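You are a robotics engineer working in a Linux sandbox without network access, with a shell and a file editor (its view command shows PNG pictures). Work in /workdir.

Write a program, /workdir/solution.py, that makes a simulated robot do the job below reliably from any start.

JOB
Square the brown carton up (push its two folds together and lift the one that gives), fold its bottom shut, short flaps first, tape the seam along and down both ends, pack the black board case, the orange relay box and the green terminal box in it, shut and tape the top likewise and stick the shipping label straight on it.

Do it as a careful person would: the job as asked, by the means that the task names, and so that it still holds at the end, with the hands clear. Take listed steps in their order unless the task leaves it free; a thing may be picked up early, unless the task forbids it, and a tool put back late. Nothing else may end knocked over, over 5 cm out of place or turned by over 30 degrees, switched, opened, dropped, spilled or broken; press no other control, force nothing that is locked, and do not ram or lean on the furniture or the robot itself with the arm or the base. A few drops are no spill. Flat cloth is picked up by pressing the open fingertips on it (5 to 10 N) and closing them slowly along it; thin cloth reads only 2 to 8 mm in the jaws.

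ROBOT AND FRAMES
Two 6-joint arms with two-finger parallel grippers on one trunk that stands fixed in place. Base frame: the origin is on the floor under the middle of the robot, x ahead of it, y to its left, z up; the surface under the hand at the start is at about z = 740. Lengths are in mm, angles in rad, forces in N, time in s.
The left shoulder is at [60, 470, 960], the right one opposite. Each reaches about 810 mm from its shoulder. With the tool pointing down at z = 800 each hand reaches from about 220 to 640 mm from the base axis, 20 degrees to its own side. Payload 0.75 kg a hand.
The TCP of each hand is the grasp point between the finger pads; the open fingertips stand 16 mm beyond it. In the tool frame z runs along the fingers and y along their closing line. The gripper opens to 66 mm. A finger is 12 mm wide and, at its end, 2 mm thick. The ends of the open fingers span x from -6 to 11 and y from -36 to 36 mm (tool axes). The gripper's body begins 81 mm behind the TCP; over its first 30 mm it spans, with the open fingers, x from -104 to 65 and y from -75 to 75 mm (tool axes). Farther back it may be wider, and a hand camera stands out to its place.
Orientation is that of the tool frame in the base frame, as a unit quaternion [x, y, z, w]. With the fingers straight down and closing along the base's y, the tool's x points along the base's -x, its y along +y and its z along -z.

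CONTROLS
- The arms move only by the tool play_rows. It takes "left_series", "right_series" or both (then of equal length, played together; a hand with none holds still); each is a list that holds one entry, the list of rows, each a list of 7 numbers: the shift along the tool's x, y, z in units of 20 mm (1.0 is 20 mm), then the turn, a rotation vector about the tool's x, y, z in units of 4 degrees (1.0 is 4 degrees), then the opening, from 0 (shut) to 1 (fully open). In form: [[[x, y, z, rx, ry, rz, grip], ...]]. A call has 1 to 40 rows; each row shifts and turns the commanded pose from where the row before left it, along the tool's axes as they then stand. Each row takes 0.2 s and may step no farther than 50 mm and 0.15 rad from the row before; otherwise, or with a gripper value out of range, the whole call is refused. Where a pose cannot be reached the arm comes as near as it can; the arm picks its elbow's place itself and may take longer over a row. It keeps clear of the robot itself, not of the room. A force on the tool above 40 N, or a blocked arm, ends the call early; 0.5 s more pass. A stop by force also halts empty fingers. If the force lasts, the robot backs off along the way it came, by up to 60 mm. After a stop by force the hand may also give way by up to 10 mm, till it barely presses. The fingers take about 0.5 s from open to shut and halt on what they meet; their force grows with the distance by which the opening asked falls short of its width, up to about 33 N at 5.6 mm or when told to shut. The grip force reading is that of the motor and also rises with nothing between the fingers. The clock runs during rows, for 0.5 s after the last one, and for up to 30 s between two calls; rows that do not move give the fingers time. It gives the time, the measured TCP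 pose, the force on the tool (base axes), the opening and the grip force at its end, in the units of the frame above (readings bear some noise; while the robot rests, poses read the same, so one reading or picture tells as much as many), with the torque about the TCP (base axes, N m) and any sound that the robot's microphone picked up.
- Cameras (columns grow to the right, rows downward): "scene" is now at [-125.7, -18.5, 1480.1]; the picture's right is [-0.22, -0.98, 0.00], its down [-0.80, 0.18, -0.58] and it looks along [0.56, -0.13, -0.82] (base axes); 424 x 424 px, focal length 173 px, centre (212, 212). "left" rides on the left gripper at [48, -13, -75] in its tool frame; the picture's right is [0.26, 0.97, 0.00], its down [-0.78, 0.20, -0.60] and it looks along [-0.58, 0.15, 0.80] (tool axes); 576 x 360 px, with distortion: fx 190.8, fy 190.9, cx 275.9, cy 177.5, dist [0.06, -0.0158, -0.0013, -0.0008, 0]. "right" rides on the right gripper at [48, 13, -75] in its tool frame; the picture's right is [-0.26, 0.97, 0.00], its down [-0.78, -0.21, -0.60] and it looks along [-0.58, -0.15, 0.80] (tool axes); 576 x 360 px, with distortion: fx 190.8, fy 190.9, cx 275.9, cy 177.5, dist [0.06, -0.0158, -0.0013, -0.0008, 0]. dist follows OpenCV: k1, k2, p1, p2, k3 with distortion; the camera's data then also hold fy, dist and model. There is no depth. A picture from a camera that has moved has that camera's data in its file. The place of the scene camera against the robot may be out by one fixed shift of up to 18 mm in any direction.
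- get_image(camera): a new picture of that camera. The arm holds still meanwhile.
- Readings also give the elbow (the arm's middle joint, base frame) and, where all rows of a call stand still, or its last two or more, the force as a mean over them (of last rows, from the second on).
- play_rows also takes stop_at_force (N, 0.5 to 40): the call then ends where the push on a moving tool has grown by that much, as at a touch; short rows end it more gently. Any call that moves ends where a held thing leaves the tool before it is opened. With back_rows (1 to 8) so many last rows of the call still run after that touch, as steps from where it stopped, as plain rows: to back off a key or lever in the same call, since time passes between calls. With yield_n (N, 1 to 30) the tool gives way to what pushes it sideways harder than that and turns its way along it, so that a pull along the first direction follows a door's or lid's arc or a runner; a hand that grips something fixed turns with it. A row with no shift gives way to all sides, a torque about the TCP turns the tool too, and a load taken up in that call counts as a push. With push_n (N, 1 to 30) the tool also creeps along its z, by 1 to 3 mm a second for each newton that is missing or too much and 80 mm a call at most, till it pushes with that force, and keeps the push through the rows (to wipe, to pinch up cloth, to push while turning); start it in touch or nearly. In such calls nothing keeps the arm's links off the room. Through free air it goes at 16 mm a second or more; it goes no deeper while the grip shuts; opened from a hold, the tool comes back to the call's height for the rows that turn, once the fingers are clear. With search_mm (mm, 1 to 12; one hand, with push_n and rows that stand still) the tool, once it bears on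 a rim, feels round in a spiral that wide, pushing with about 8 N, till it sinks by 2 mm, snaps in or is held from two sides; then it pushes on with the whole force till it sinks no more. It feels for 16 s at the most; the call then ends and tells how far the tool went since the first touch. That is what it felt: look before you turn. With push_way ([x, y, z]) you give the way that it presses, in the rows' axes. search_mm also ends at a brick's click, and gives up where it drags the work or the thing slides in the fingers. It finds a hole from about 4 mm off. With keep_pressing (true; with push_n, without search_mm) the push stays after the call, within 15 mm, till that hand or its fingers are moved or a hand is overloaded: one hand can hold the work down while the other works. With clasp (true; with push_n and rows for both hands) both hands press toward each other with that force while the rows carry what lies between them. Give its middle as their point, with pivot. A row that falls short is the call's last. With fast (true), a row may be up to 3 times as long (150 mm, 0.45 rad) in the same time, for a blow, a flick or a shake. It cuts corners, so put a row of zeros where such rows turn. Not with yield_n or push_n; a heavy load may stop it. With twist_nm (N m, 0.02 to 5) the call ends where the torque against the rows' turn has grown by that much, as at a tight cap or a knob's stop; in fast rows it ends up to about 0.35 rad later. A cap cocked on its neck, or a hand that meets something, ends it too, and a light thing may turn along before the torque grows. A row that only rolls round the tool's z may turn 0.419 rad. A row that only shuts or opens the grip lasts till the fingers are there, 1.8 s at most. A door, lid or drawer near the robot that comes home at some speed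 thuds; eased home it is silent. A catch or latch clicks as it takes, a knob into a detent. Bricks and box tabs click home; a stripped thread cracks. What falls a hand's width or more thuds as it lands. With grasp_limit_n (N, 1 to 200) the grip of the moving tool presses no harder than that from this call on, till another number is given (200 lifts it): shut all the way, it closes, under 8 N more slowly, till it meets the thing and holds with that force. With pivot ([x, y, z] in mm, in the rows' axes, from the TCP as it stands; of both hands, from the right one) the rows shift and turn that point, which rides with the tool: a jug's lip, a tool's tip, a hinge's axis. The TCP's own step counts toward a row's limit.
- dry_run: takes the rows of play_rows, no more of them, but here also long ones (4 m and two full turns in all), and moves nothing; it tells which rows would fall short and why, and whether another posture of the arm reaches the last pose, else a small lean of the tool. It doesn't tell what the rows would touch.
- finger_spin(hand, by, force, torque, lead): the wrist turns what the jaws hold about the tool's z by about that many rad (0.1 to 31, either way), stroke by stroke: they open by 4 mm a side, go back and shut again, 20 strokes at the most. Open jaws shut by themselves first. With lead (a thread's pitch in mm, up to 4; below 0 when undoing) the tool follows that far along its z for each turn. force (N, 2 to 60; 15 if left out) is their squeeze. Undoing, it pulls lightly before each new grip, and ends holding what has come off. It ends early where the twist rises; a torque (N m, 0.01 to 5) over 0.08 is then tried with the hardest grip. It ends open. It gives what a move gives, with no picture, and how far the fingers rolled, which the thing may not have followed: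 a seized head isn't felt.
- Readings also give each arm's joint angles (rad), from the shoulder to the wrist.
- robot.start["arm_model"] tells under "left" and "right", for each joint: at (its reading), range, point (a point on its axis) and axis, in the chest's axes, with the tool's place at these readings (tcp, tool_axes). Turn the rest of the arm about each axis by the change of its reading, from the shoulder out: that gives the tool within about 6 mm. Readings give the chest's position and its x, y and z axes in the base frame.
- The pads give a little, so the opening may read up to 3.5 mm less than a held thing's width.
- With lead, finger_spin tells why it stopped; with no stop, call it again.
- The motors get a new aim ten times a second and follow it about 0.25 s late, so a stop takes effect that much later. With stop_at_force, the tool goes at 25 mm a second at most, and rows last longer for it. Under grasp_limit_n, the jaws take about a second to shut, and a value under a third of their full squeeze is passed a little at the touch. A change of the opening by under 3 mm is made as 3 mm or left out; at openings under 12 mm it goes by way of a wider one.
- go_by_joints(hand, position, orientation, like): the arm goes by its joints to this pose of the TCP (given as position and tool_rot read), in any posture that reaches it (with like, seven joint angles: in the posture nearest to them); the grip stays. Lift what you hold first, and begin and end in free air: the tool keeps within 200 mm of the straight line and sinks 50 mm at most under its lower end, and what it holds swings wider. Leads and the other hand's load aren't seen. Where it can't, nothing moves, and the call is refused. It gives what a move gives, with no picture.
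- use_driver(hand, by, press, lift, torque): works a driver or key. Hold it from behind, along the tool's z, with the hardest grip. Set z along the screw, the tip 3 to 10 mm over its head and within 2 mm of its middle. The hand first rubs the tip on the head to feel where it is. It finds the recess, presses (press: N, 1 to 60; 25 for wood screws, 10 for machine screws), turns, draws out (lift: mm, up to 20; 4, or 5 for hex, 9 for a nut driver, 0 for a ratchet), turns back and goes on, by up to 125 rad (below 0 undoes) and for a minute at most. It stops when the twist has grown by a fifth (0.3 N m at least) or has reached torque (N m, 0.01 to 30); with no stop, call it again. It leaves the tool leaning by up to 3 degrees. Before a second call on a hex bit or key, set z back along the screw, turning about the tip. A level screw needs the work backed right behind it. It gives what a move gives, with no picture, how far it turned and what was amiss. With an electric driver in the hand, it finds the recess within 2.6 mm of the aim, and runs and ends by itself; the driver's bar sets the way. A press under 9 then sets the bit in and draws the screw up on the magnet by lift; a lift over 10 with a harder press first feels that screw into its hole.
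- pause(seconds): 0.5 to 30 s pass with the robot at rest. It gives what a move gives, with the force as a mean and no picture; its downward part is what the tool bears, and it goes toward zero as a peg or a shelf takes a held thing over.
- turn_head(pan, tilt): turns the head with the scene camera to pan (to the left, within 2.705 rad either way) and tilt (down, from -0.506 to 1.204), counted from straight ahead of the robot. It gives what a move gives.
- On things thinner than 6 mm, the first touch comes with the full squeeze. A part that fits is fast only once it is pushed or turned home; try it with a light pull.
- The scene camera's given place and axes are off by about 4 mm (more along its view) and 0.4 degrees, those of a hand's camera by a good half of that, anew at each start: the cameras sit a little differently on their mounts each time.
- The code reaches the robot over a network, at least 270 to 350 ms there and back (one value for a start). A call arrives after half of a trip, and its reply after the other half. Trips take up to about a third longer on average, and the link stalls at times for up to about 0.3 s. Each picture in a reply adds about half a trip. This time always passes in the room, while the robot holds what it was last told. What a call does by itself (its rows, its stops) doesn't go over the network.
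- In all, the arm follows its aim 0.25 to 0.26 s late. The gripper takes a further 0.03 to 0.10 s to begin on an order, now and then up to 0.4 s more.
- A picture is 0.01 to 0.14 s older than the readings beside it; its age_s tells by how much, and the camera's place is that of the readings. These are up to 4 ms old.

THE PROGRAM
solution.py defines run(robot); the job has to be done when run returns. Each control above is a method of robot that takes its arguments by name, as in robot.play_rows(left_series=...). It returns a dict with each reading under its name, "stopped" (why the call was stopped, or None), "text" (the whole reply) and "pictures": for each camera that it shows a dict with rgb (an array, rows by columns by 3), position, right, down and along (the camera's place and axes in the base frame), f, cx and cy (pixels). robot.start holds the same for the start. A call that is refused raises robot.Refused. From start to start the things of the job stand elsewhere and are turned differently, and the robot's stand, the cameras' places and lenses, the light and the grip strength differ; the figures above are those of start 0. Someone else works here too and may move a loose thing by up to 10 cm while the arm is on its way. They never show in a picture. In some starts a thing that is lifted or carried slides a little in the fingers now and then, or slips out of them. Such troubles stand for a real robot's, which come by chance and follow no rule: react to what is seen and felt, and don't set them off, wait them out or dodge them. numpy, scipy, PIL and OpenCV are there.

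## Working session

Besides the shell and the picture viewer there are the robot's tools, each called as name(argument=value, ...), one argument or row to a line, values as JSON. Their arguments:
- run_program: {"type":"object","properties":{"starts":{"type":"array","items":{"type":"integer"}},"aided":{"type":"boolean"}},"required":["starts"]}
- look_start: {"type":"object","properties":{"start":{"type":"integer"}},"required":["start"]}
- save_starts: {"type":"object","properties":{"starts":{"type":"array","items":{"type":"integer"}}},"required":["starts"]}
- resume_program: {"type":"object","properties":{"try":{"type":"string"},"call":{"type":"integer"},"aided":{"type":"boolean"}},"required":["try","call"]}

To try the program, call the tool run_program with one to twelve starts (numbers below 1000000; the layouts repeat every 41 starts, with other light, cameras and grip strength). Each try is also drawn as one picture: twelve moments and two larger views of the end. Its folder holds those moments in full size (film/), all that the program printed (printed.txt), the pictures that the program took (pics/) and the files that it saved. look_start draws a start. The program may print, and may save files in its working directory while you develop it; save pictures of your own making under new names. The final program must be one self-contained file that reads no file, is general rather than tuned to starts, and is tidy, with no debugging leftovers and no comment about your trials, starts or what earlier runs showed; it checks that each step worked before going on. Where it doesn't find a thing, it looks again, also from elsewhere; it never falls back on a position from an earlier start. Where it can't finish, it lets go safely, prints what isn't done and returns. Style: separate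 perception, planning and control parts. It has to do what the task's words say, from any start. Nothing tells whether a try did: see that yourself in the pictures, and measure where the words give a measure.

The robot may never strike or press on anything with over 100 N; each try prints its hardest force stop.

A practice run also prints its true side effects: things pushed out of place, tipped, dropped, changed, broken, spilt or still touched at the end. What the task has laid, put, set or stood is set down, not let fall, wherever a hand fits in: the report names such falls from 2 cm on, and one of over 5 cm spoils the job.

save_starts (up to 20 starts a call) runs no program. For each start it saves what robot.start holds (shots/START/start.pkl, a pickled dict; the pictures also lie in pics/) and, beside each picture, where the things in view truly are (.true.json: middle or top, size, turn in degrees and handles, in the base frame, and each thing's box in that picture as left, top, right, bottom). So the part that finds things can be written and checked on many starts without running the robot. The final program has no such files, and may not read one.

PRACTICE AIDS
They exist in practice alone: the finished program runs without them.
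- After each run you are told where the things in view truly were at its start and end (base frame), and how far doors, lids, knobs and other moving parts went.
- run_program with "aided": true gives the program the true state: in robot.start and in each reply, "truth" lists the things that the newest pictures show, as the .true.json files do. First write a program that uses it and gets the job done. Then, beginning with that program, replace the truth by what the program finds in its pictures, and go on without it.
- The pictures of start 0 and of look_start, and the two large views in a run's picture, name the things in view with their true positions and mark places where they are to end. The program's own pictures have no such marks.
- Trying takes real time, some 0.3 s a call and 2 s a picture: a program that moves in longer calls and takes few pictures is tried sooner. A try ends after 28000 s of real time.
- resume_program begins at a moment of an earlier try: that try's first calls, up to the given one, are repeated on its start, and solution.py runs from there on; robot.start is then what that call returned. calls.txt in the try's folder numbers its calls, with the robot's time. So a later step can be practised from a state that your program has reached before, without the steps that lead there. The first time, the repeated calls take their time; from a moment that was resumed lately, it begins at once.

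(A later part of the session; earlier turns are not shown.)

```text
truly, at the start (base frame, mm): brown carton middle [455.0, -192.0, 742.0], turned -88.0 degrees; black board case middle [354.0, 124.0, 753.0], turned 17.0 degrees; brown carton inside top [413.0, -193.0, 818.0], turned -88.0 degrees; orange relay box middle [362.0, -22.0, 757.0], turned -5.0 degrees; green terminal box middle [499.0, -11.0, 755.0], turned -92.0 degrees; shipping label middle [609.0, 25.0, 815.0], turned -79.0 degrees; brown carton back bottom flap middle [373.0, -344.0, 751.0], turned to 0.0 degrees (shut 90.0, open 0.0); brown carton back wall middle [460.0, -341.0, 751.0], turned to 178.0 degrees (shut 90.0, open 0.0); brown carton front bottom flap middle [369.0, -194.0, 742.0], turned to 0.0 degrees (shut 90.0, open 0.0); brown carton back top flap middle [546.0, -339.0, 751.0], turned to 0.0 degrees (shut 90.0, open 0.0); brown carton left bottom flap middle [372.0, -159.0, 748.0], turned to 0.0 degrees (shut 90.0, open 0.0); brown carton left wall middle [454.0, -156.0, 748.0], turned to 2.0 degrees (shut 90.0, open 0.0); brown carton front top flap middle [541.0, -189.0, 742.0], turned to 0.0 degrees (shut 90.0, open 0.0); brown carton left top flap middle [536.0, -154.0, 748.0], turned to 0.0 degrees (shut 90.0, open 0.0); label feeder middle [634.0, 30.0, 777.0], turned -79.0 degrees; carton leaflet middle [822.0, -341.0, 873.0], turned -94.0 degrees
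truly, at the end (base frame, mm): brown carton middle [357.0, -41.0, 764.0], turned -63.0 degrees; black board case middle [373.0, 100.0, 753.0], turned 8.0 degrees; brown carton inside top [327.0, -74.0, 840.0], turned -63.0 degrees; orange relay box middle [538.0, 131.0, 757.0], turned 30.0 degrees; green terminal box middle [468.0, 76.0, 755.0], turned -84.0 degrees; shipping label middle [609.0, 25.0, 815.0], turned -79.0 degrees
truly, parts that move: brown carton back bottom flap turns from 90 (shut) to 0 (open) degrees: 0 at the start, 0 to 0 on the way, 0 at the end; brown carton back wall turns from 90 (shut) to 0 (open) degrees: 178 at the start, 89.1 to 178 on the way, 150.1 at the end; brown carton front bottom flap turns from 90 (shut) to 0 (open) degrees: 0 at the start, 0 to 0.8 on the way, 0.8 at the end; brown carton back top flap turns from 90 (shut) to 0 (open) degrees: 0 at the start, 0 to 0 on the way, 0 at the end; brown carton left bottom flap turns from 90 (shut) to 0 (open) degrees: 0 at the start, 0 to 0 on the way, 0 at the end; brown carton left wall turns from 90 (shut) to 0 (open) degrees: 2 at the start, 2 to 90.9 on the way, 29.9 at the end; brown carton front top flap turns from 90 (shut) to 0 (open) degrees: 0 at the start, 0 to 1.3 on the way, 1.3 at the end; brown carton left top flap turns from 90 (shut) to 0 (open) degrees: 0 at the start, 0 to 0 on the way, 0 at the end
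Trouble: the green terminal box is out of the right hand's reach (#56)
Trouble: the carton's corner stands at 12 degrees (#119)
Trouble: a move ended early: stopped in row 3 (left hand): the force on the tool passed its limit at 42 N (the readings are from after the stop); the commanded pose is now the measured one (#132)
Trouble: a move ended early: stopped in row 3 (left hand): the force on the tool passed its limit at 40 N (the readings are from after the stop); the commanded pose is now the measured one (#146)
Trouble: a move ended early: stopped in row 3 (left hand): the force on the tool passed its limit at 45 N (the readings are from after the stop); the commanded pose is now the measured one (#162)
Not done: square the carton up; stand it bottom up; fold its bottom shut; tape its bottom; turn it over; open it wide; pack the black board case; pack the orange relay box; pack the green terminal box; fold its top shut; tape its top; put the tape gun back; stick the label on; clear the hands (#168)

start 14: the program ran to its end; ended at 916 s after 351 calls; force stops 1, the hardest at 40 N; side effects: none; picture: runs/059_start14/film.png
truly, at the start (base frame, mm): black board case middle [382.0, 118.0, 753.0], turned 82.0 degrees; brown carton inside top [386.0, -294.0, 818.0], turned 13.0 degrees; orange relay box middle [350.0, -17.0, 757.0], turned 111.0 degrees; green terminal box middle [442.0, -47.0, 755.0], turned -7.0 degrees; shipping label middle [562.0, 90.0, 815.0], turned -106.0 degrees; brown carton left bottom flap middle [361.0, -341.0, 748.0], turned to 0.0 degrees (shut 90.0, open 0.0); brown carton front bottom flap middle [396.0, -337.0, 742.0], turned to 0.0 degrees (shut 90.0, open 0.0); brown carton left wall middle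 [342.0, -261.0, 748.0], turned to 2.0 degrees (shut 90.0, open 0.0); brown carton front top flap middle [356.0, -169.0, 742.0], turned to 0.0 degrees (shut 90.0, open 0.0); label feeder middle [587.0, 83.0, 777.0], turned -106.0 degrees; brown carton left top flap middle [323.0, -181.0, 748.0], turned to 0.0 degrees (shut 90.0, open 0.0); blue tape gun middle [454.0, -507.0, 769.0], turned 6.0 degrees; brown carton back top flap middle [502.0, -134.0, 751.0], turned to 0.0 degrees (shut 90.0, open 0.0); brown carton back bottom flap middle [542.0, -302.0, 751.0], turned to 0.0 degrees (shut 90.0, open 0.0); brown carton back wall middle [522.0, -218.0, 751.0], turned to 178.0 degrees (shut 90.0, open 0.0); carton leaflet middle [763.0, -314.0, 873.0], turned -99.0 degrees
truly, at the end (base frame, mm): black board case middle [382.0, 118.0, 753.0], turned 82.0 degrees; brown carton inside top [372.0, -215.0, 818.0], turned -62.0 degrees; orange relay box middle [452.0, 41.0, 757.0], turned -179.0 degrees; green terminal box middle [535.0, -17.0, 755.0], turned 61.0 degrees; shipping label middle [562.0, 90.0, 815.0], turned -106.0 degrees
truly, parts that move: brown carton left bottom flap turns from 90 (shut) to 0 (open) degrees: 0 at the start, 0 to 0.1 on the way, 0.1 at the end; brown carton front bottom flap turns from 90 (shut) to 0 (open) degrees: 0 at the start, 0 to 0.1 on the way, 0.1 at the end; brown carton left wall turns from 90 (shut) to 0 (open) degrees: 2 at the start, 2 to 2 on the way, 2 at the end; brown carton front top flap turns from 90 (shut) to 0 (open) degrees: 0 at the start, 0 to 0.1 on the way, 0.1 at the end; brown carton left top flap turns from 90 (shut) to 0 (open) degrees: 0 at the start, 0 to 0.4 on the way, 0.2 at the end; brown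 carton back top flap turns from 90 (shut) to 0 (open) degrees: 0 at the start, 0 to 0.2 on the way, 0.2 at the end; brown carton back bottom flap turns from 90 (shut) to 0 (open) degrees: 0 at the start, 0 to 0.6 on the way, 0.4 at the end; brown carton back wall turns from 90 (shut) to 0 (open) degrees: 178 at the start, 178 to 178 on the way, 178 at the end
Trouble: the carton's corner stands at 2 degrees (#203)
Trouble: the carton's corner stands at 2 degrees (#244)
Trouble: the carton's corner stands at 2 degrees (#286)
Trouble: a move ended early: stopped in row 5 (left hand): the force on the tool passed its limit at 40 N (the readings are from after the stop); the commanded pose is now the measured one (#345)
Not done: square the carton up; stand it bottom up; fold its bottom shut; tape its bottom; turn it over; open it wide; pack the black board case; pack the orange relay box; pack the green terminal box; fold its top shut; tape its top; put the tape gun back; stick the label on; clear the hands (#351)

start 19: the program ran to its end; ended at 1115 s after 404 calls; force stops 0; side effects: none; picture: runs/059_start19/film.png
truly, at the start (base frame, mm): black board case middle [364.0, 158.0, 753.0], turned -99.0 degrees; brown carton inside top [472.0, -198.0, 818.0], turned -94.0 degrees; orange relay box middle [331.0, -16.0, 757.0], turned -43.0 degrees; green terminal box middle [493.0, -19.0, 755.0], turned 78.0 degrees; shipping label middle [533.0, 107.0, 815.0], turned -62.0 degrees; brown carton back bottom flap middle [418.0, -345.0, 751.0], turned to 0.0 degrees (shut 90.0, open 0.0); brown carton back wall middle [504.0, -351.0, 751.0], turned to 178.0 degrees (shut 90.0, open 0.0); brown carton front bottom flap middle [427.0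, -195.0, 742.0], turned to 0.0 degrees (shut 90.0, open 0.0); brown carton left bottom flap middle [434.0, -161.0, 748.0], turned to 0.0 degrees (shut 90.0, open 0.0); brown carton back top flap middle [590.0, -356.0, 751.0], turned to 0.0 degrees (shut 90.0, open 0.0); brown carton left wall middle [516.0, -166.0, 748.0], turned to 2.0 degrees (shut 90.0, open 0.0); brown carton front top flap middle [600.0, -207.0, 742.0], turned to 0.0 degrees (shut 90.0, open 0.0); brown carton left top flap middle [598.0, -171.0, 748.0], turned to 0.0 degrees (shut 90.0, open 0.0); blue tape gun middle [476.0, -628.0, 769.0], turned 13.0 degrees; label feeder middle [556.0, 120.0, 777.0], turned -62.0 degrees; carton leaflet middle [760.0, -196.0, 873.0], turned -93.0 degrees
truly, at the end (base frame, mm): brown carton middle [356.0, -46.0, 782.0], turned -65.0 degrees; black board case middle [364.0, 158.0, 753.0], turned -99.0 degrees; brown carton inside top [328.0, -89.0, 853.0], turned -65.0 degrees; orange relay box middle [420.0, 75.0, 757.0], turned -150.0 degrees; green terminal box middle [483.0, 10.0, 755.0], turned 90.0 degrees; shipping label middle [533.0, 107.0, 815.0], turned -62.0 degrees
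truly, parts that move: brown carton back bottom flap turns from 90 (shut) to 0 (open) degrees: 0 at the start, 0 to 0 on the way, 0 at the end; brown carton back wall turns from 90 (shut) to 0 (open) degrees: 178 at the start, 87.8 to 178 on the way, 148.4 at the end; brown carton front bottom flap turns from 90 (shut) to 0 (open) degrees: 0 at the start, -0.1 to 0.2 on the way, 0.2 at the end; brown carton left bottom flap turns from 90 (shut) to 0 (open) degrees: 0 at the start, 0 to 0.4 on the way, 0.4 at the end; brown carton back top flap turns from 90 (shut) to 0 (open) degrees: 0 at the start, 0 to 0.3 on the way, 0.3 at the end; brown carton left wall turns from 90 (shut) to 0 (open) degrees: 2 at the start, 2 to 92.2 on the way, 31.6 at the end; brown carton front top flap turns from 90 (shut) to 0 (open) degrees: 0 at the start, 0 to 0.6 on the way, 0.6 at the end; brown carton left top flap turns from 90 (shut) to 0 (open) degrees: 0 at the start, 0 to 0 on the way, 0 at the end
Trouble: the carton's corner stands at -5 degrees (#133)
Trouble: the orange relay box is not to be seen (#164)
Trouble: the orange relay box is not to be seen (#191)
Trouble: the orange relay box is not to be seen (#218)
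Trouble: the orange relay box is not to be seen (#222)
Trouble: the orange relay box is not to be seen (#253)
Trouble: the orange relay box is not to be seen (#280)
Trouble: the orange relay box is not to be seen (#307)
Trouble: the orange relay box is not to be seen (#311)
Trouble: the orange relay box is not to be seen (#342)
Trouble: the orange relay box is not to be seen (#369)
Trouble: the orange relay box is not to be seen (#396)
Trouble: the orange relay box is not to be seen (#400)
Not done: square the carton up; stand it bottom up; fold its bottom shut; tape its bottom; turn it over; open it wide; pack the black board case; pack the orange relay box; pack the green terminal box; fold its top shut; tape its top; put the tape gun back; stick the label on; clear the hands (#404)

start 25: the program ran to its end; ended at 598 s after 220 calls; force stops 0; side effects: none; picture: runs/059_start25/film.png
truly, at the start (base frame, mm): brown carton middle [459.0, -297.0, 742.0], turned -67.0 degrees; black board case middle [490.0, 24.0, 753.0], turned 70.0 degrees; brown carton inside top [420.0, -314.0, 818.0], turned -67.0 degrees; orange relay box middle [333.0, 54.0, 757.0], turned 15.0 degrees; green terminal box middle [463.0, -97.0, 755.0], turned -17.0 degrees; shipping label middle [602.0, -21.0, 815.0], turned -73.0 degrees; brown carton left bottom flap middle [369.0, -297.0, 748.0], turned to 0.0 degrees (shut 90.0, open 0.0); brown carton front bottom flap middle [379.0, -331.0, 742.0], turned to 0.0 degrees (shut 90.0, open 0.0); brown carton back bottom flap middle [438.0, -469.0, 751.0], turned to 0.0 degrees (shut 90.0, open 0.0); brown carton left wall middle [445.0, -265.0, 748.0], turned to 2.0 degrees (shut 90.0, open 0.0);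 label feeder middle [627.0, -13.0, 777.0], turned -73.0 degrees; brown carton back wall middle [517.0, -435.0, 751.0], turned to 178.0 degrees (shut 90.0, open 0.0); brown carton left top flap middle [521.0, -233.0, 748.0], turned to 0.0 degrees (shut 90.0, open 0.0); brown carton front top flap middle [538.0, -264.0, 742.0], turned to 0.0 degrees (shut 90.0, open 0.0); brown carton back top flap middle [597.0, -402.0, 751.0], turned to 0.0 degrees (shut 90.0, open 0.0); blue tape gun middle [478.0, -637.0, 769.0], turned -10.0 degrees
truly, at the end (base frame, mm): brown carton middle [374.0, -84.0, 766.0], turned -71.0 degrees; black board case middle [482.0, 38.0, 753.0], turned 32.0 degrees; brown carton inside top [339.0, -114.0, 841.0], turned -71.0 degrees; orange relay box middle [336.0, -6.0, 757.0], turned -13.0 degrees; green terminal box middle [608.0, -143.0, 755.0], turned 31.0 degrees; shipping label middle [602.0, -21.0, 815.0], turned -73.0 degrees
truly, parts that move: brown carton left bottom flap turns from 90 (shut) to 0 (open) degrees: 0 at the start, 0 to 0 on the way, 0 at the end; brown carton front bottom flap turns from 90 (shut) to 0 (open) degrees: 0 at the start, 0 to 0.4 on the way, 0.4 at the end; brown carton back bottom flap turns from 90 (shut) to 0 (open) degrees: 0 at the start, 0 to 0 on the way, 0 at the end; brown carton left wall turns from 90 (shut) to 0 (open) degrees: 2 at the start, 2 to 90.4 on the way, 31.1 at the end; brown carton back wall turns from 90 (shut) to 0 (open) degrees: 178 at the start, 89.6 to 178 on the way, 148.9 at the end; brown carton left top flap turns from 90 (shut) to 0 (open) degrees: 0 at the start, 0 to 0 on the way, 0 at the end; brown carton front top flap turns from 90 (shut) to 0 (open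) degrees: 0 at the start, 0 to 0.4 on the way, 0.4 at the end; brown carton back top flap turns from 90 (shut) to 0 (open) degrees: 0 at the start, 0 to 0 on the way, 0 at the end
Trouble: the carton's corner stands at 9 degrees (#150)
Trouble: the carton's corner stands at 33 degrees (#173)
Trouble: the carton's corner stands at 30 degrees (#195)
Trouble: the carton's corner stands at 33 degrees (#216)
Not done: square the carton up; stand it bottom up; fold its bottom shut; tape its bottom; turn it over; open it wide; pack the black board case; pack the orange relay box; pack the green terminal box; fold its top shut; tape its top; put the tape gun back; stick the label on; clear the hands (#220)

start 27: the program ran to its end; ended at 941 s after 367 calls; force stops 1, the hardest at 40 N; side effects: none; picture: runs/059_start27/film.png
truly, at the start (base frame, mm): black board case middle [583.0, 114.0, 753.0], turned 123.0 degrees; brown carton inside top [536.0, -256.0, 818.0], turned -94.0 degrees; orange relay box middle [406.0, -81.0, 757.0], turned -23.0 degrees; green terminal box middle [365.0, 28.0, 755.0], turned -50.0 degrees; shipping label middle [537.0, -31.0, 815.0], turned -97.0 degrees; brown carton back bottom flap middle [480.0, -402.0, 751.0], turned to 0.0 degrees (shut 90.0, open 0.0); brown carton back wall middle [566.0, -408.0, 751.0], turned to 178.0 degrees (shut 90.0, open 0.0); brown carton front bottom flap middle [492.0, -252.0, 742.0], turned to 0.0 degrees (shut 90.0, open 0.0); brown carton left bottom flap middle [498.0, -218.0, 748.0], turned to 0.0 degrees (shut 90.0, open 0.0); brown carton back top flap middle [652.0, -415.0, 751.0], turned to 0.0 degrees (shut 90.0, open 0.0); brown carton left wall middle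 [580.0, -224.0, 748.0], turned to 2.0 degrees (shut 90.0, open 0.0); blue tape gun middle [530.0, -625.0, 769.0], turned 13.0 degrees; brown carton front top flap middle [664.0, -265.0, 742.0], turned to 0.0 degrees (shut 90.0, open 0.0); brown carton left top flap middle [662.0, -230.0, 748.0], turned to 0.0 degrees (shut 90.0, open 0.0); label feeder middle [563.0, -34.0, 777.0], turned -97.0 degrees
truly, at the end (base frame, mm): brown carton middle [332.0, -55.0, 772.0], turned -62.0 degrees; black board case middle [583.0, 114.0, 753.0], turned 123.0 degrees; brown carton inside top [303.0, -93.0, 845.0], turned -62.0 degrees; orange relay box middle [449.0, 45.0, 757.0], turned -91.0 degrees; green terminal box middle [368.0, 85.0, 755.0], turned -61.0 degrees; shipping label middle [537.0, -31.0, 815.0], turned -97.0 degrees
truly, parts that move: brown carton back bottom flap turns from 90 (shut) to 0 (open) degrees: 0 at the start, 0 to 0 on the way, 0 at the end; brown carton back wall turns from 90 (shut) to 0 (open) degrees: 178 at the start, 86.6 to 178 on the way, 147.7 at the end; brown carton front bottom flap turns from 90 (shut) to 0 (open) degrees: 0 at the start, 0 to 0.3 on the way, 0.3 at the end; brown carton left bottom flap turns from 90 (shut) to 0 (open) degrees: 0 at the start, 0 to 0 on the way, 0 at the end; brown carton back top flap turns from 90 (shut) to 0 (open) degrees: 0 at the start, 0 to 0 on the way, 0 at the end; brown carton left wall turns from 90 (shut) to 0 (open) degrees: 2 at the start, 2 to 93.4 on the way, 32.3 at the end; brown carton front top flap turns from 90 (shut) to 0 (open) degrees: 0 at the start, 0 to 0.9 on the way, 0.9 at the end; brown carton left top flap turns from 90 (shut) to 0 (open) degrees: 0 at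 the start, 0 to 0 on the way, 0 at the end
Trouble: a move ended early: stopped in row 3 (right hand): the force on the tool passed its limit at 40 N (the readings are from after the stop); the commanded pose is now the measured one (#122)
Trouble: the carton's corner stands at 4 degrees (#185)
Trouble: the green terminal box is not to be seen (#216)
Trouble: the green terminal box is not to be seen (#243)
Trouble: the green terminal box is not to be seen (#270)
Trouble: the green terminal box is not to be seen (#274)
Trouble: the green terminal box is not to be seen (#305)
Trouble: the green terminal box is not to be seen (#332)
Trouble: the green terminal box is not to be seen (#359)
Trouble: the green terminal box is not to be seen (#363)
Not done: square the carton up; stand it bottom up; fold its bottom shut; tape its bottom; turn it over; open it wide; pack the black board case; pack the orange relay box; pack the green terminal box; fold its top shut; tape its top; put the tape gun back; stick the label on; clear the hands (#367)

start 30: the program ran to its end; ended at 680 s after 239 calls; force stops 0; side effects: none; picture: runs/059_start30/film.png
truly, at the start (base frame, mm): brown carton middle [517.0, -54.0, 742.0], turned -92.0 degrees; black board case middle [355.0, 266.0, 753.0], turned 53.0 degrees; brown carton inside top [475.0, -53.0, 818.0], turned -92.0 degrees; orange relay box middle [347.0, 108.0, 757.0], turned 55.0 degrees; green terminal box middle [494.0, 273.0, 755.0], turned -24.0 degrees; shipping label middle [526.0, 152.0, 815.0], turned -90.0 degrees; label feeder middle [552.0, 152.0, 777.0], turned -90.0 degrees; brown carton left bottom flap middle [436.0, -16.0, 748.0], turned to 0.0 degrees (shut 90.0, open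 0.0); brown carton back bottom flap middle [425.0, -201.0, 751.0], turned to 0.0 degrees (shut 90.0, open 0.0); brown carton front bottom flap middle [431.0, -51.0, 742.0], turned to 0.0 degrees (shut 90.0, open 0.0); brown carton left wall middle [518.0, -19.0, 748.0], turned to 2.0 degrees (shut 90.0, open 0.0); brown carton back wall middle [511.0, -204.0, 751.0], turned to 178.0 degrees (shut 90.0, open 0.0); brown carton left top flap middle [601.0, -22.0, 748.0], turned to 0.0 degrees (shut 90.0, open 0.0); brown carton front top flap middle [603.0, -58.0, 742.0], turned to 0.0 degrees (shut 90.0, open 0.0); brown carton back top flap middle [597.0, -207.0, 751.0], turned to 0.0 degrees (shut 90.0, open 0.0)
truly, at the end (base frame, mm): brown carton middle [334.0, -212.0, 742.0], turned -81.0 degrees; black board case middle [355.0, 266.0, 753.0], turned 53.0 degrees; orange relay box middle [353.0, 127.0, 757.0], turned 120.0 degrees; green terminal box middle [494.0, 273.0, 755.0], turned -24.0 degrees; shipping label middle [526.0, 152.0, 815.0], turned -90.0 degrees; brown carton back bottom flap middle [259.0, -289.0, 881.0], turned to 0.0 degrees (shut 90.0, open 0.0); brown carton back wall middle [344.0, -276.0, 881.0], turned to 115.6 degrees (shut 90.0, open 0.0)
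truly, parts that move: brown carton left bottom flap turns from 90 (shut) to 0 (open) degrees: 0 at the start, -0.6 to 0.3 on the way, -0.6 at the end; brown carton back bottom flap turns from 90 (shut) to 0 (open) degrees: 0 at the start, 0 to 0 on the way, 0 at the end; brown carton front bottom flap turns from 90 (shut) to 0 (open) degrees: 0 at the start, 0 to 1.1 on the way, 1 at the end; brown carton left wall turns from 90 (shut) to 0 (open) degrees: 2 at the start, 2 to 135 on the way, 64.4 at the end; brown carton back wall turns from 90 (shut) to 0 (open) degrees: 178 at the start, 45 to 178 on the way, 115.6 at the end; brown carton left top flap turns from 90 (shut) to 0 (open) degrees: 0 at the start, 0 to 0 on the way, 0 at the end; brown carton front top flap turns from 90 (shut) to 0 (open) degrees: 0 at the start, 0 to 0.9 on the way, 0.9 at the end; brown carton back top flap turns from 90 (shut) to 0 (open) degrees: 0 at the start, 0 to 0.2 on the way, 0.2 at the end
Trouble: the carton is not to be seen (#154)
Trouble: the carton is not to be seen (#181)
Trouble: the carton is not to be seen (#208)
Trouble: the carton is not to be seen (#235)
Not done: stand it bottom up; fold its bottom shut; tape its bottom; turn it over; open it wide; pack the black board case; pack the orange relay box; pack the green terminal box; fold its top shut; tape its top; put the tape gun back; stick the label on; clear the hands (#239)
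```

```bash
cd /workdir; ./lg 59_2 75 118 | cut -c1-190; ./lg 58_17 105 128 | cut -c1-190
```

```text
01:29:49
== 059_start2
#75 left
*75 closely orange(343 116 153) err(-2 1 1) f0.85
#76 L(339 116 830) e(-2 -0 -1)0
#77 L(340 117 793) e(-1 0 -1)0
#78 L(340 119 764) e(-0 2 -2)0
#79 L(340 118 764) e(-0 2 -2)0 g49.4
#80 L(338 118 815) e(-2 1 -1)1 F(-1 0 -10) g49.4 |orange (343 115 808) y-28 t0
#81 L(357 132 817) e(-1 1 1)0 g49.4 |orange (363 129 810) y-31 t1
#82 L(359 131 816) e(1 -0 0)0 g49.4
#83 L(360 131 778) e(2 0 0)1 g49.4 |orange (365 128 771) y-30 t0
#84 L(357 130 777) e(-1 -2 -1)1 g49.4 |orange (362 126 770) y-31 t1
#85 L(357 132 778) e(-1 1 -0)0 g49.4 |orange (363 129 771) y-31 t0
#86 L(358 132 767) e(0 1 1)0 g49.4 |orange (363 129 759) y-31 t0
#87 L(358 133 766) e(-1 2 0)0
#88 L(358 131 832) e(0 -0 1)0
#89 L(324 496 1267) e(0 -0 -0)1
#90 scene
*90 thing orange(362 132 151) err(0 3 2) s0.83 f0.23
#91 scene
*91 thing green(499 110 103) err(-2 2 -1) s0.87 f0.49
#92 L(324 497 1268) e(-0 0 1)0
#93 L(367 8 824) e(-1 3 -0)0
#94 R(321 -498 1273) e(-3 -1 5)1
#95 R(491 -367 850) e(1 -1 0)0
#96 L(369 3 827) e(1 -2 3)0
#97 L(367 3 824) e(-0 -2 -0)1
#98 L(369 7 825) e(1 2 0)0
#99 scene
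*99 carton ly (408 -121 -72) a2 (0 0 -0 0) err(2 1 -1 0) a2 f0.99
#100 L(369 7 825) e(0 2 0)1 R(491 -366 849) e(0 -0 -1)0
#101 L(372 2 770) e(2 -0 1)0 R(488 -360 790) e(-1 -1 1)0
#102 L(371 1 758) e(2 1 1)0 R(486 -357 777) e(-2 0 -1)0
#103 L(369 -1 757) e(-1 -1 -0)0 R(489 -356 778) e(1 1 -0)0
#104 L(372 -7 757) e(-0 0 -0)0 R(487 -347 780) e(3 0 1)0
#105 L(371 -9 758) e(-1 -1 0)0 F(-3 13 1) R(486 -345 780) e(2 2 3)1 F(10 -15 -2)
#106 L(370 -9 757) e(-2 -2 -0)1 F(-1 8 0) R(483 -345 794) e(-1 1 -1)1 F(7 -15 -5) Lw=7
#107 L(370 -9 757) e(-2 -1 -0)1 F(-6 15 2) R(483 -341 814) e(-0 2 2)1 F(12 -13 -3) Lw=15
#108 L(370 -13 758) e(-4 1 0)0 F(-11 20 3) R(483 -336 840) e(0 5 3)1 F(7 -8 -4) |carton (406 -127 742) y-72 t0 Lw=26
#109 L(378 -33 757) e(-3 -0 -1)1 F(3 -3 -1) R(469 -301 904) e(-1 3 1)1 F(3 -2 -5) |carton (413 -150 743) y-72 t1 Lw=61
#110 L(353 58 883) e(1 3 -4)0 R(433 -187 907) e(3 -4 -3)1 F(-5 -7 5) |carton (382 -40 805) y-73 t36 Lw=92
#111 L(339 118 883) e(5 9 -5)1 R(444 -163 865) e(31 -33 2)4 F(1 -19 10) |carton (373 23 805) y-69 t35 Lw=69
#112 R(454 -250 924) e(2 0 1)1 |carton (362 33 766) y-70 t13 Lw=33
#113 L(335 98 951) e(-2 0 -1)0 R(463 -279 962) e(0 2 1)1
#114 L(323 498 1266) e(-1 1 -2)0
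#115 scene
*115 carton ly (417 49 -69) a10 (0 0 -0 -0) err(57 14 -37 1) a33 f0.03 f0.13 s0.38 f0.27 s0.41 f0.57 3s
! at square_up:2171
! Trouble: the carton's corner stands at 10 degrees
#116 R(473 -308 1015) e(1 1 2)0
#117 L(286 495 1312) e(0 2 -2)0
#118 R(324 -495 1269) e(-0 2 1)1
01:29:49
== 058_start17
#105 scene
*105 thing orange(410 100 119) err(-3 3 0) s0.83 f0.42
#106 L(361 -12 826) e(-1 -0 1)0
#107 R(323 -499 1268) e(-1 -2 1)0
#108 R(524 -369 850) e(1 -0 -0)0
#109 L(363 -10 823) e(0 2 -1)1
#110 L(364 -13 824) e(2 -1 -0)1
#111 L(361 -11 825) e(-2 1 1)1
#112 scene
*112 carton ly (415 -133 -66) a2 (0 0 0 0) err(-0 3 -1 -0) a2 f1.00
#113 L(362 -12 827) e(-1 -0 2)0 R(525 -369 851) e(2 0 1)1
#114 L(363 -13 768) e(-1 1 -0)0 R(519 -362 790) e(-1 -1 0)0
#115 L(363 -15 757) e(-2 2 -0)1 R(519 -360 779) e(-0 -1 -0)0
#116 L(364 -17 757) e(-1 -1 -1)0
#117 L(368 -23 757) e(0 0 -1)0 R(515 -352 779) e(-0 -1 0)0
#118 L(367 -23 757) e(-1 0 -0)0 F(-14 24 4) R(514 -348 779) e(-1 2 0)1 F(4 -15 -3)
#119 L(367 -23 757) e(-1 0 -1)1 F(-11 22 3) R(513 -347 794) e(-1 2 0)1 F(16 -14 -5) Lw=8
#120 L(367 -24 757) e(-1 -0 -0)0 F(-6 11 2) R(511 -346 811) e(-1 0 -1)1 F(14 -12 -4) Lw=15
#121 L(369 -29 757) e(-2 1 -1)0 F(-12 21 3) R(512 -341 837) e(-0 2 -0)1 F(5 -8 -4) |carton (417 -141 742) y-66 t0 Lw=25
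#122 L(378 -48 757) e(-2 1 -2)1 F(-1 1 -2) R(496 -308 904) e(-1 2 1)1 F(13 -1 -1) |carton (426 -162 743) y-66 t1 Lw=61
#123 L(342 35 888) e(1 -2 0)0 R(438 -185 909) e(-5 7 -1)1 F(1 -0 6) |carton (429 -168 742) y-66 t0 Lw=117
#124 L(319 85 888) e(1 -3 0)0 R(426 -143 880) e(5 -2 16)2 F(-4 -10 24) |carton (431 -162 742) y-66 t0 Lw=135
#125 R(473 -258 923) e(0 -1 -0)0 |carton (427 -166 742) y-66 t0 Lw=84
#126 L(323 76 952) e(-0 -2 -0)0 R(486 -288 960) e(0 -1 -0)0
#127 L(325 496 1267) e(1 -0 -1)1
#128 scene
*128 carton ly (427 -162 -66) a84 (0 0 -0 -0) err(-0 4 -0 0) a84 f0.72
@3 stand it bottom up (#128, 320 s, cpu 22)
```

```bash
cd /workdir && ./lg 59_3 100 118 | cut -c1-170; ./lg 59_14 187 203 | cut -c1-170;  ./lg 59_1 136 151 | cut -c1-170; grep -h "calibrate\|layout" runs/059*/log.txt | cut -c1-170
```

```text
01:30:29
== 059_start3
#100 R(461 -453 849) e(1 -1 -2)0
#101 R(458 -451 853) e(-2 1 2)0
#102 scene
*102 carton ly (353 -216 -66) a2 (0 -0 -0 0) err(3 -3 -1 0) a2 f0.89
#103 L(302 -96 824) e(0 -2 -0)0 R(459 -452 853) e(-1 1 2)0
#104 L(302 -98 768) e(-1 -0 -0)0 R(458 -445 791) e(1 0 1)1
#105 L(302 -99 756) e(-1 1 -1)0 R(457 -443 779) e(1 0 0)0
#106 L(304 -100 758) e(-0 -1 0)0
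#107 L(307 -107 757) e(0 -0 -0)0 R(453 -434 781) e(1 -0 2)0
#108 L(310 -113 762) e(3 -6 5)1 F(-2 4 -1) R(445 -397 782) e(-7 37 3)4 F(3 -1 -0) |carton (353 -218 744) y-67 t1
#109 L(311 -113 763) e(4 -7 5)1 F(-2 3 -1) R(442 -395 794) e(-9 38 -1)5 F(10 -1 -5)
#110 L(311 -115 764) e(4 -8 7)2 F(2 -8 -2) R(441 -395 811) e(-9 34 -1)5 F(10 -2 -5)
#111 L(315 -119 770) e(5 -6 12)2 F(-5 16 3) R(441 -401 836) e(-8 26 -1)4 F(-1 -0 -6) |carton (355 -222 742) y-67 t0
#112 L(322 -134 766) e(4 -3 8)1 F(3 -10 -7) R(431 -384 904) e(-3 9 0)2 F(11 -1 -3)
#113 L(282 -47 889) e(1 -1 1)0 R(378 -273 909) e(-4 3 -0)1 F(4 -1 2)
#114 L(258 3 888) e(1 -2 0)0 R(354 -220 862) e(-6 4 -1)1 F(2 0 3)
#115 R(408 -341 924) e(-2 0 0)1
#116 L(261 -7 953) e(-1 -1 1)1 R(422 -370 961) e(-2 1 1)0
#117 L(324 495 1266) e(-0 -1 -2)0
#118 scene
*118 carton ly (358 -224 -67) a2 (0 -0 -0 0) err(3 -2 -0 0) a2 f0.45 f0.90
! at square_up:2171
! Trouble: the carton's corner stands at 2 degrees
01:30:29
== 059_start14
#187 L(353 -75 767) e(0 1 -1)0 R(505 -423 792) e(-1 0 -0)0
#188 L(354 -76 756) e(0 2 -2)0 R(504 -423 781) e(-1 -1 1)0
#189 L(354 -76 757) e(-0 2 -1)1 R(504 -420 780) e(-1 1 -1)1
#190 L(353 -79 758) e(-1 -2 0)0 R(506 -422 780) e(0 -0 -0)0
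#191 L(354 -80 760) e(0 -3 3)1
#192 L(357 -85 758) e(0 0 0)1 R(504 -413 781) e(2 -0 1)1
#193 L(355 -93 764) e(-2 -8 6)1 F(-4 8 0) R(492 -365 783) e(-9 48 3)5 F(3 1 -1) |carton (404 -190 744) y-64 t1
#194 L(356 -94 765) e(-2 -9 8)2 F(-5 8 -1) R(489 -363 793) e(-12 48 -1)5 F(12 1 -7)
#195 L(355 -94 765) e(-3 -10 8)2 F(-1 2 -1) R(488 -364 809) e(-12 44 -3)5 F(8 1 -6)
#196 L(358 -99 768) e(-2 -8 10)2 F(-7 13 3) R(490 -372 835) e(-9 33 -2)4 F(-2 1 -6) |carton (406 -194 742) y-64 t0
#197 L(366 -113 767) e(-1 -4 8)1 F(8 -17 -6) R(482 -359 903) e(-2 13 -1)1 F(13 2 -3)
#198 L(331 -26 891) e(1 -2 3)1 R(428 -247 907) e(-3 7 -3)1 F(7 2 0)
#199 L(309 25 890) e(1 -2 2)1 R(406 -197 863) e(-2 6 -1)1 F(2 1 3)
#200 R(461 -318 923) e(0 1 -1)0
#201 L(314 18 953) e(2 1 1)0 R(474 -346 960) e(0 3 -0)0
#202 L(322 499 1264) e(-2 2 -3)0
#203 scene
*203 carton ly (405 -204 -65) a2 (0 -0 0 -0) err(-2 -10 0 -0) a2 f0.51 f0.99
! at square_up:2171
! Trouble: the carton's corner stands at 2 degrees
01:30:29
== 059_start1
#136 R(457 -325 922) e(-1 -1 -1)0
#137 L(311 14 952) e(-0 1 -1)0 R(470 -355 960) e(-1 -1 -0)0
#138 L(323 499 1267) e(-1 3 -0)0
#139 scene
*139 carton ly (417 -236 -66) a88 (0 -0 0 0) err(24 -61 31 -2) a29 NO f0.20 f0.30 s0.41 f0.30 s0.49 f0.49 3s
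#140 R(322 -497 1267) e(-2 -1 -1)0
#141 scene
*141 carton ly (417 -236 -66) a88 (0 -0 0 0) NO f0.19 f0.29 s0.41 f0.29 s0.50 f0.48 3s
#142 L(323 498 1268) e(-2 2 1)1
#143 L(424 19 1047) e(42 57 32)24
#144 L(382 -37 1012) e(-0 1 -2)0
#145 left
*145 carton ly (417 -236 -66) a88 (0 -0 0 0) NO f0.07 f0.24 s0.33 f0.10 s0.38 f0.40 3s
#146 L(383 -38 1013) e(0 -0 -1)0
#147 L(428 150 978) e(-0 0 -2)0
#148 left
*148 carton ly (417 -236 -66) a88 (0 -0 0 0) err(24 -61 31 -2) a29 NO f0.18 f0.18 s0.12 f0.00 s0.21 f0.03 2s
#149 L(428 149 979) e(0 -0 -1)0
#150 L(406 337 983) e(1 1 -1)0
#151 left
*151 carton ly (401 -199 -69) a2 (0 -0 0 0) f0.47 f0.55 s0.15 f0.00 s0.29 f0.05 3s
! at square_up:2171
! Trouble: the carton's corner stands at 2 degrees
*43 calibrate ly (450 -178 -90) a2 (0 0 0 0) (-8 1 1 12 10 -22) (8 1 -1 -12 -2 -3)(0 -1 9)  2s
* layout (435 -190 -72) (415 -180 -71) (435 -255 -110)
*42 calibrate ly (419 -228 -89) a2 (0 0 0 0) (11 -0 -3 -2 -26 -16) (-14 -1 1 13 10 50)(9 -0 7)  2s
* layout (405 -190 -68) (385 -180 -65) (385 -255 -110)
*41 calibrate ly (456 -193 -89) a2 (0 0 0 0) (21 4 0 -54 -20 11) (1 5 -6 -6 10 -20)(6 5 2)  3s
* layout (405 -190 -68) (375 -190 -71) (385 -255 -110)
*42 calibrate ly (375 -263 12) a2 (0 0 0 0) (-1 -2 -1 37 -26 66) (-4 3 1 -32 15 17)(0 2 5)  7s
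* layout (405 -190 -68) (385 -180 -65) (385 -255 -110)
*41 calibrate ly (510 -204 -95) a2 (0 0 0 0) (25 6 -8 -53 -16 -18) (-21 -6 6 48 14 5)(-4 8 6)  3s
* layout (405 -190 -68) (385 -180 -65) (385 -255 -110)
*42 calibrate ly (386 -92 -71) a2 (0 0 0 0) (-10 -0 0 18 15 -13) (14 3 -1 -26 -11 -2)(1 13 -6)  3s
* layout (405 -130 -68) (385 -160 -65) (385 -255 -110)
*43 calibrate ly (456 -301 -67) a2 (0 0 0 0) (3 -1 2 6 -11 -15) (4 7 -6 -24 19 -42)(2 11 -2)  4s
* layout (405 -190 -68) (365 -190 -65) (385 -255 -110)
*42 calibrate ly (576 -253 -94) a2 (0 0 0 0) (-7 3 -0 -0 34 27) (-7 -6 7 39 -10 31)(-6 6 -3)  3s
* layout (390 -190 -64) (385 -180 -65) (385 -255 -110)
*42 calibrate ly (346 -225 -80) a2 (0 0 0 0) (-22 -4 -4 62 14 5) (11 5 -2 -40 -10 1)(14 -4 5)  4s
* layout (360 -210 -68) (355 -190 -71) (375 -255 -110)
*41 calibrate ly (525 -52 -92) a2 (0 0 0 0) (9 6 -8 -33 -8 -5) (1 -1 2 6 -28 33)(-3 -5 12)  3s
* layout (405 -130 -68) (385 -160 -65) (385 -255 -110)
*41 calibrate ly (472 -52 -127) a2 (0 0 0 0) (5 -0 4 7 -23 -8) (-5 2 -1 -9 16 45)(-5 4 5)  2s
* layout (405 -130 -68) (385 -160 -65) (385 -255 -110)
*43 calibrate ly (464 -260 -84) a2 (0 0 0 0) (15 0 9 -43 -21 7) (-3 0 -2 8 15 28)(-4 12 -9)  3s
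* layout (405 -190 -68) (385 -180 -65) (385 -255 -110)
```

```bash
cd /workdir && ./lg 59_30 112 140 | cut -c1-170; ./lg 59_1 216 240 | cut -c1-170
```

```text
01:33:01
== 059_start30
#112 L(369 -6 757) e(0 -0 -1)0
#113 R(503 -358 778) e(0 -0 -2)0
#114 R(502 -358 781) e(-0 -1 2)0
#115 L(372 -13 758) e(0 -0 0)0 R(500 -349 781) e(1 -1 2)1
#116 L(371 -14 757) e(-1 -1 -1)0 F(-6 16 3) R(498 -348 781) e(-0 0 2)0 F(3 -15 -1)
#117 L(371 -14 757) e(-1 -1 -1)0 F(-6 15 2) R(497 -347 794) e(-1 -1 -0)0 F(12 -15 -6) Lw=7
#118 L(371 -14 757) e(-0 -1 -0)0 F(-4 12 5) R(496 -344 813) e(-0 -0 0)1 F(13 -12 -4) Lw=14
#119 L(372 -19 757) e(-2 0 -1)1 F(-10 20 2) R(496 -338 840) e(-0 3 3)0 F(10 -8 -2) |carton (406 -132 742) y-69 t0 Lw=26
#120 L(378 -40 755) e(-3 -2 -3)1 F(2 -1 1) R(482 -305 904) e(-1 1 1)0 F(4 -2 -4) |carton (412 -156 742) y-69 t0 Lw=60
#121 L(347 48 886) e(-2 -1 -2)0 R(432 -177 912) e(-5 9 2)1 F(2 1 8) Lw=115
#122 L(328 100 886) e(-0 -1 -1)0 R(421 -132 880) e(4 1 16)2 F(-7 -10 25) |carton (417 -150 742) y-69 t0 Lw=135
#123 R(462 -251 923) e(-1 1 -0)0 |carton (436 -222 746) y-68 t2 Lw=108
#124 L(333 91 951) e(1 1 -2)0 R(473 -282 960) e(-1 1 -0)0 |carton (451 -263 766) y-68 t13 Lw=101
#125 L(326 498 1265) e(2 1 -3)1 |carton (454 -268 768) y-68 t14
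#126 scene
*126 carton ly (470 -264 -66) a103 (0 0 0 -0) err(21 -12 -22 2) a102 f0.14 f0.19 s0.42 f0.58 s0.38 f0.34 3s
@3 stand it bottom up (#126, 297 s, cpu 25)
#127 scene |carton (456 -271 770) y-68 t15 Lw=103
*127 carton ly (474 -268 -65) a105 (0 0 0 -0) err(22 -12 -22 3) a103 f0.57 f0.16 s0.46 f0.55 s0.39 f0.12 3s
#128 R(475 -283 964) e(1 -1 4)0 |carton (457 -271 778) y-68 t19
#129 R(339 -352 893) e(2 -1 3)1 |carton (366 -163 742) y-101 t0 Lw=64
#130 R(337 -350 890) e(0 1 -0)1 |carton (365 -155 742) y-101 t0 Lw=61
#131 scene
*131 carton ly (474 -268 -65) a105 (0 0 0 -0) err(107 -61 6 36) a61 NO f0.03 s0.42 f0.41
#132 R(326 -496 1267) e(2 1 -1)1 |carton (334 -212 742) y-81 t0
#133 scene
*133 carton ly (474 -268 -65) a105 (0 0 0 -0) err(126 -4 6 16) a61 NO f0.08 s0.47 f0.35
#134 L(323 498 1268) e(-1 2 1)0
#135 L(424 19 1048) e(42 57 34)24 Lw=64
#136 L(383 -37 1014) e(1 1 -0)0
#137 left
*137 carton ly (474 -268 -65) a105 (0 0 0 -0) NO f0.00 s0.30 f0.27
#138 L(383 -38 1015) e(1 0 0)0
#139 L(428 150 980) e(1 1 -0)0
#140 left
*140 carton ly (474 -268 -65) a105 (0 0 0 -0) err(126 -7 5 16) a64 NO f0.00 s0.07 f0.00
01:33:01
== 059_start1
#216 L(331 -46 757) e(-1 -0 -0)1
#217 L(334 -54 757) e(-1 -1 -1)1 R(469 -365 851) e(2 -0 2)0
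#218 L(334 -54 757) e(-1 -1 -1)1 F(-2 6 1) R(467 -362 850) e(-1 2 1)0 F(8 -6 1)
#219 L(339 -70 759) e(-3 -1 1)1 F(2 -4 -1) R(453 -328 904) e(-1 4 1)1 F(9 -2 -1) |carton (386 -175 744) y-66 t1 Lw=62
#220 L(304 18 887) e(-2 1 -0)0 R(400 -206 909) e(-3 8 -1)1 F(3 2 7) |carton (389 -183 742) y-66 t0 Lw=117
#221 L(283 68 886) e(-1 -1 -1)0 R(390 -163 881) e(8 -1 17)2 F(-4 -11 29) |carton (392 -174 742) y-67 t0 Lw=135 |orange (413 39 757) y60 t0
#222 R(431 -278 922) e(-1 2 -1)1 |carton (414 -241 746) y-65 t2 Lw=109
#223 L(290 50 952) e(-2 1 -1)1 R(447 -318 959) e(-1 1 -1)1 |carton (435 -289 766) y-65 t13 Lw=101
#224 L(322 496 1267) e(-2 -1 -1)1 |carton (437 -292 767) y-65 t13
#225 scene
*225 carton ly (444 -297 -65) a102 (0 0 -0 -0) err(14 -20 -20 0) a101 f0.13 f0.16 s0.41 f0.63 s0.34 f0.14 2s
@3 stand it bottom up (#225, 604 s, cpu 64)
#226 scene
*226 carton ly (446 -298 -64) a103 (0 0 -0 -0) err(13 -20 -21 1) a101 f0.64 f0.03 s0.44 f0.65 s0.37 f0.15 2s
#227 R(448 -319 962) e(0 -1 2)1 |carton (437 -292 775) y-65 t18
#228 R(310 -385 893) e(-0 0 2)1 |carton (365 -190 745) y-104 t4 FB=4 Lw=62
#229 R(310 -384 891) e(-1 1 -0)1 |carton (362 -183 745) y-102 t4 Lw=60
#230 R(310 -384 890) e(-1 1 -1)1
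#231 scene
*231 carton ly (446 -298 -64) a103 (0 0 -0 -0) err(88 -63 5 38) a60 NO f0.04 s0.46 f0.37
#232 R(322 -494 1270) e(-2 2 2)0 |carton (330 -223 742) y-85 t0
#233 scene
*233 carton ly (446 -298 -64) a103 (0 0 -0 -0) err(105 -22 8 21) a60 NO f0.07 s0.43 f0.35
#234 L(321 497 1267) e(-3 0 -1)1
#235 L(424 20 1046) e(41 58 32)24 Lw=62
#236 L(382 -38 1011) e(0 -1 -3)0
#237 left
*237 carton ly (446 -298 -64) a103 (0 0 -0 -0) err(105 -25 6 21) a62 NO f0.00 s0.28 f0.03
#238 L(382 -39 1011) e(-0 -1 -3)0
#239 L(428 147 977) e(-0 -2 -2)0
#240 left
*240 carton ly (446 -298 -64) a103 (0 0 -0 -0) err(105 -25 6 21) a62 NO f0.00 s0.04 f0.05
```

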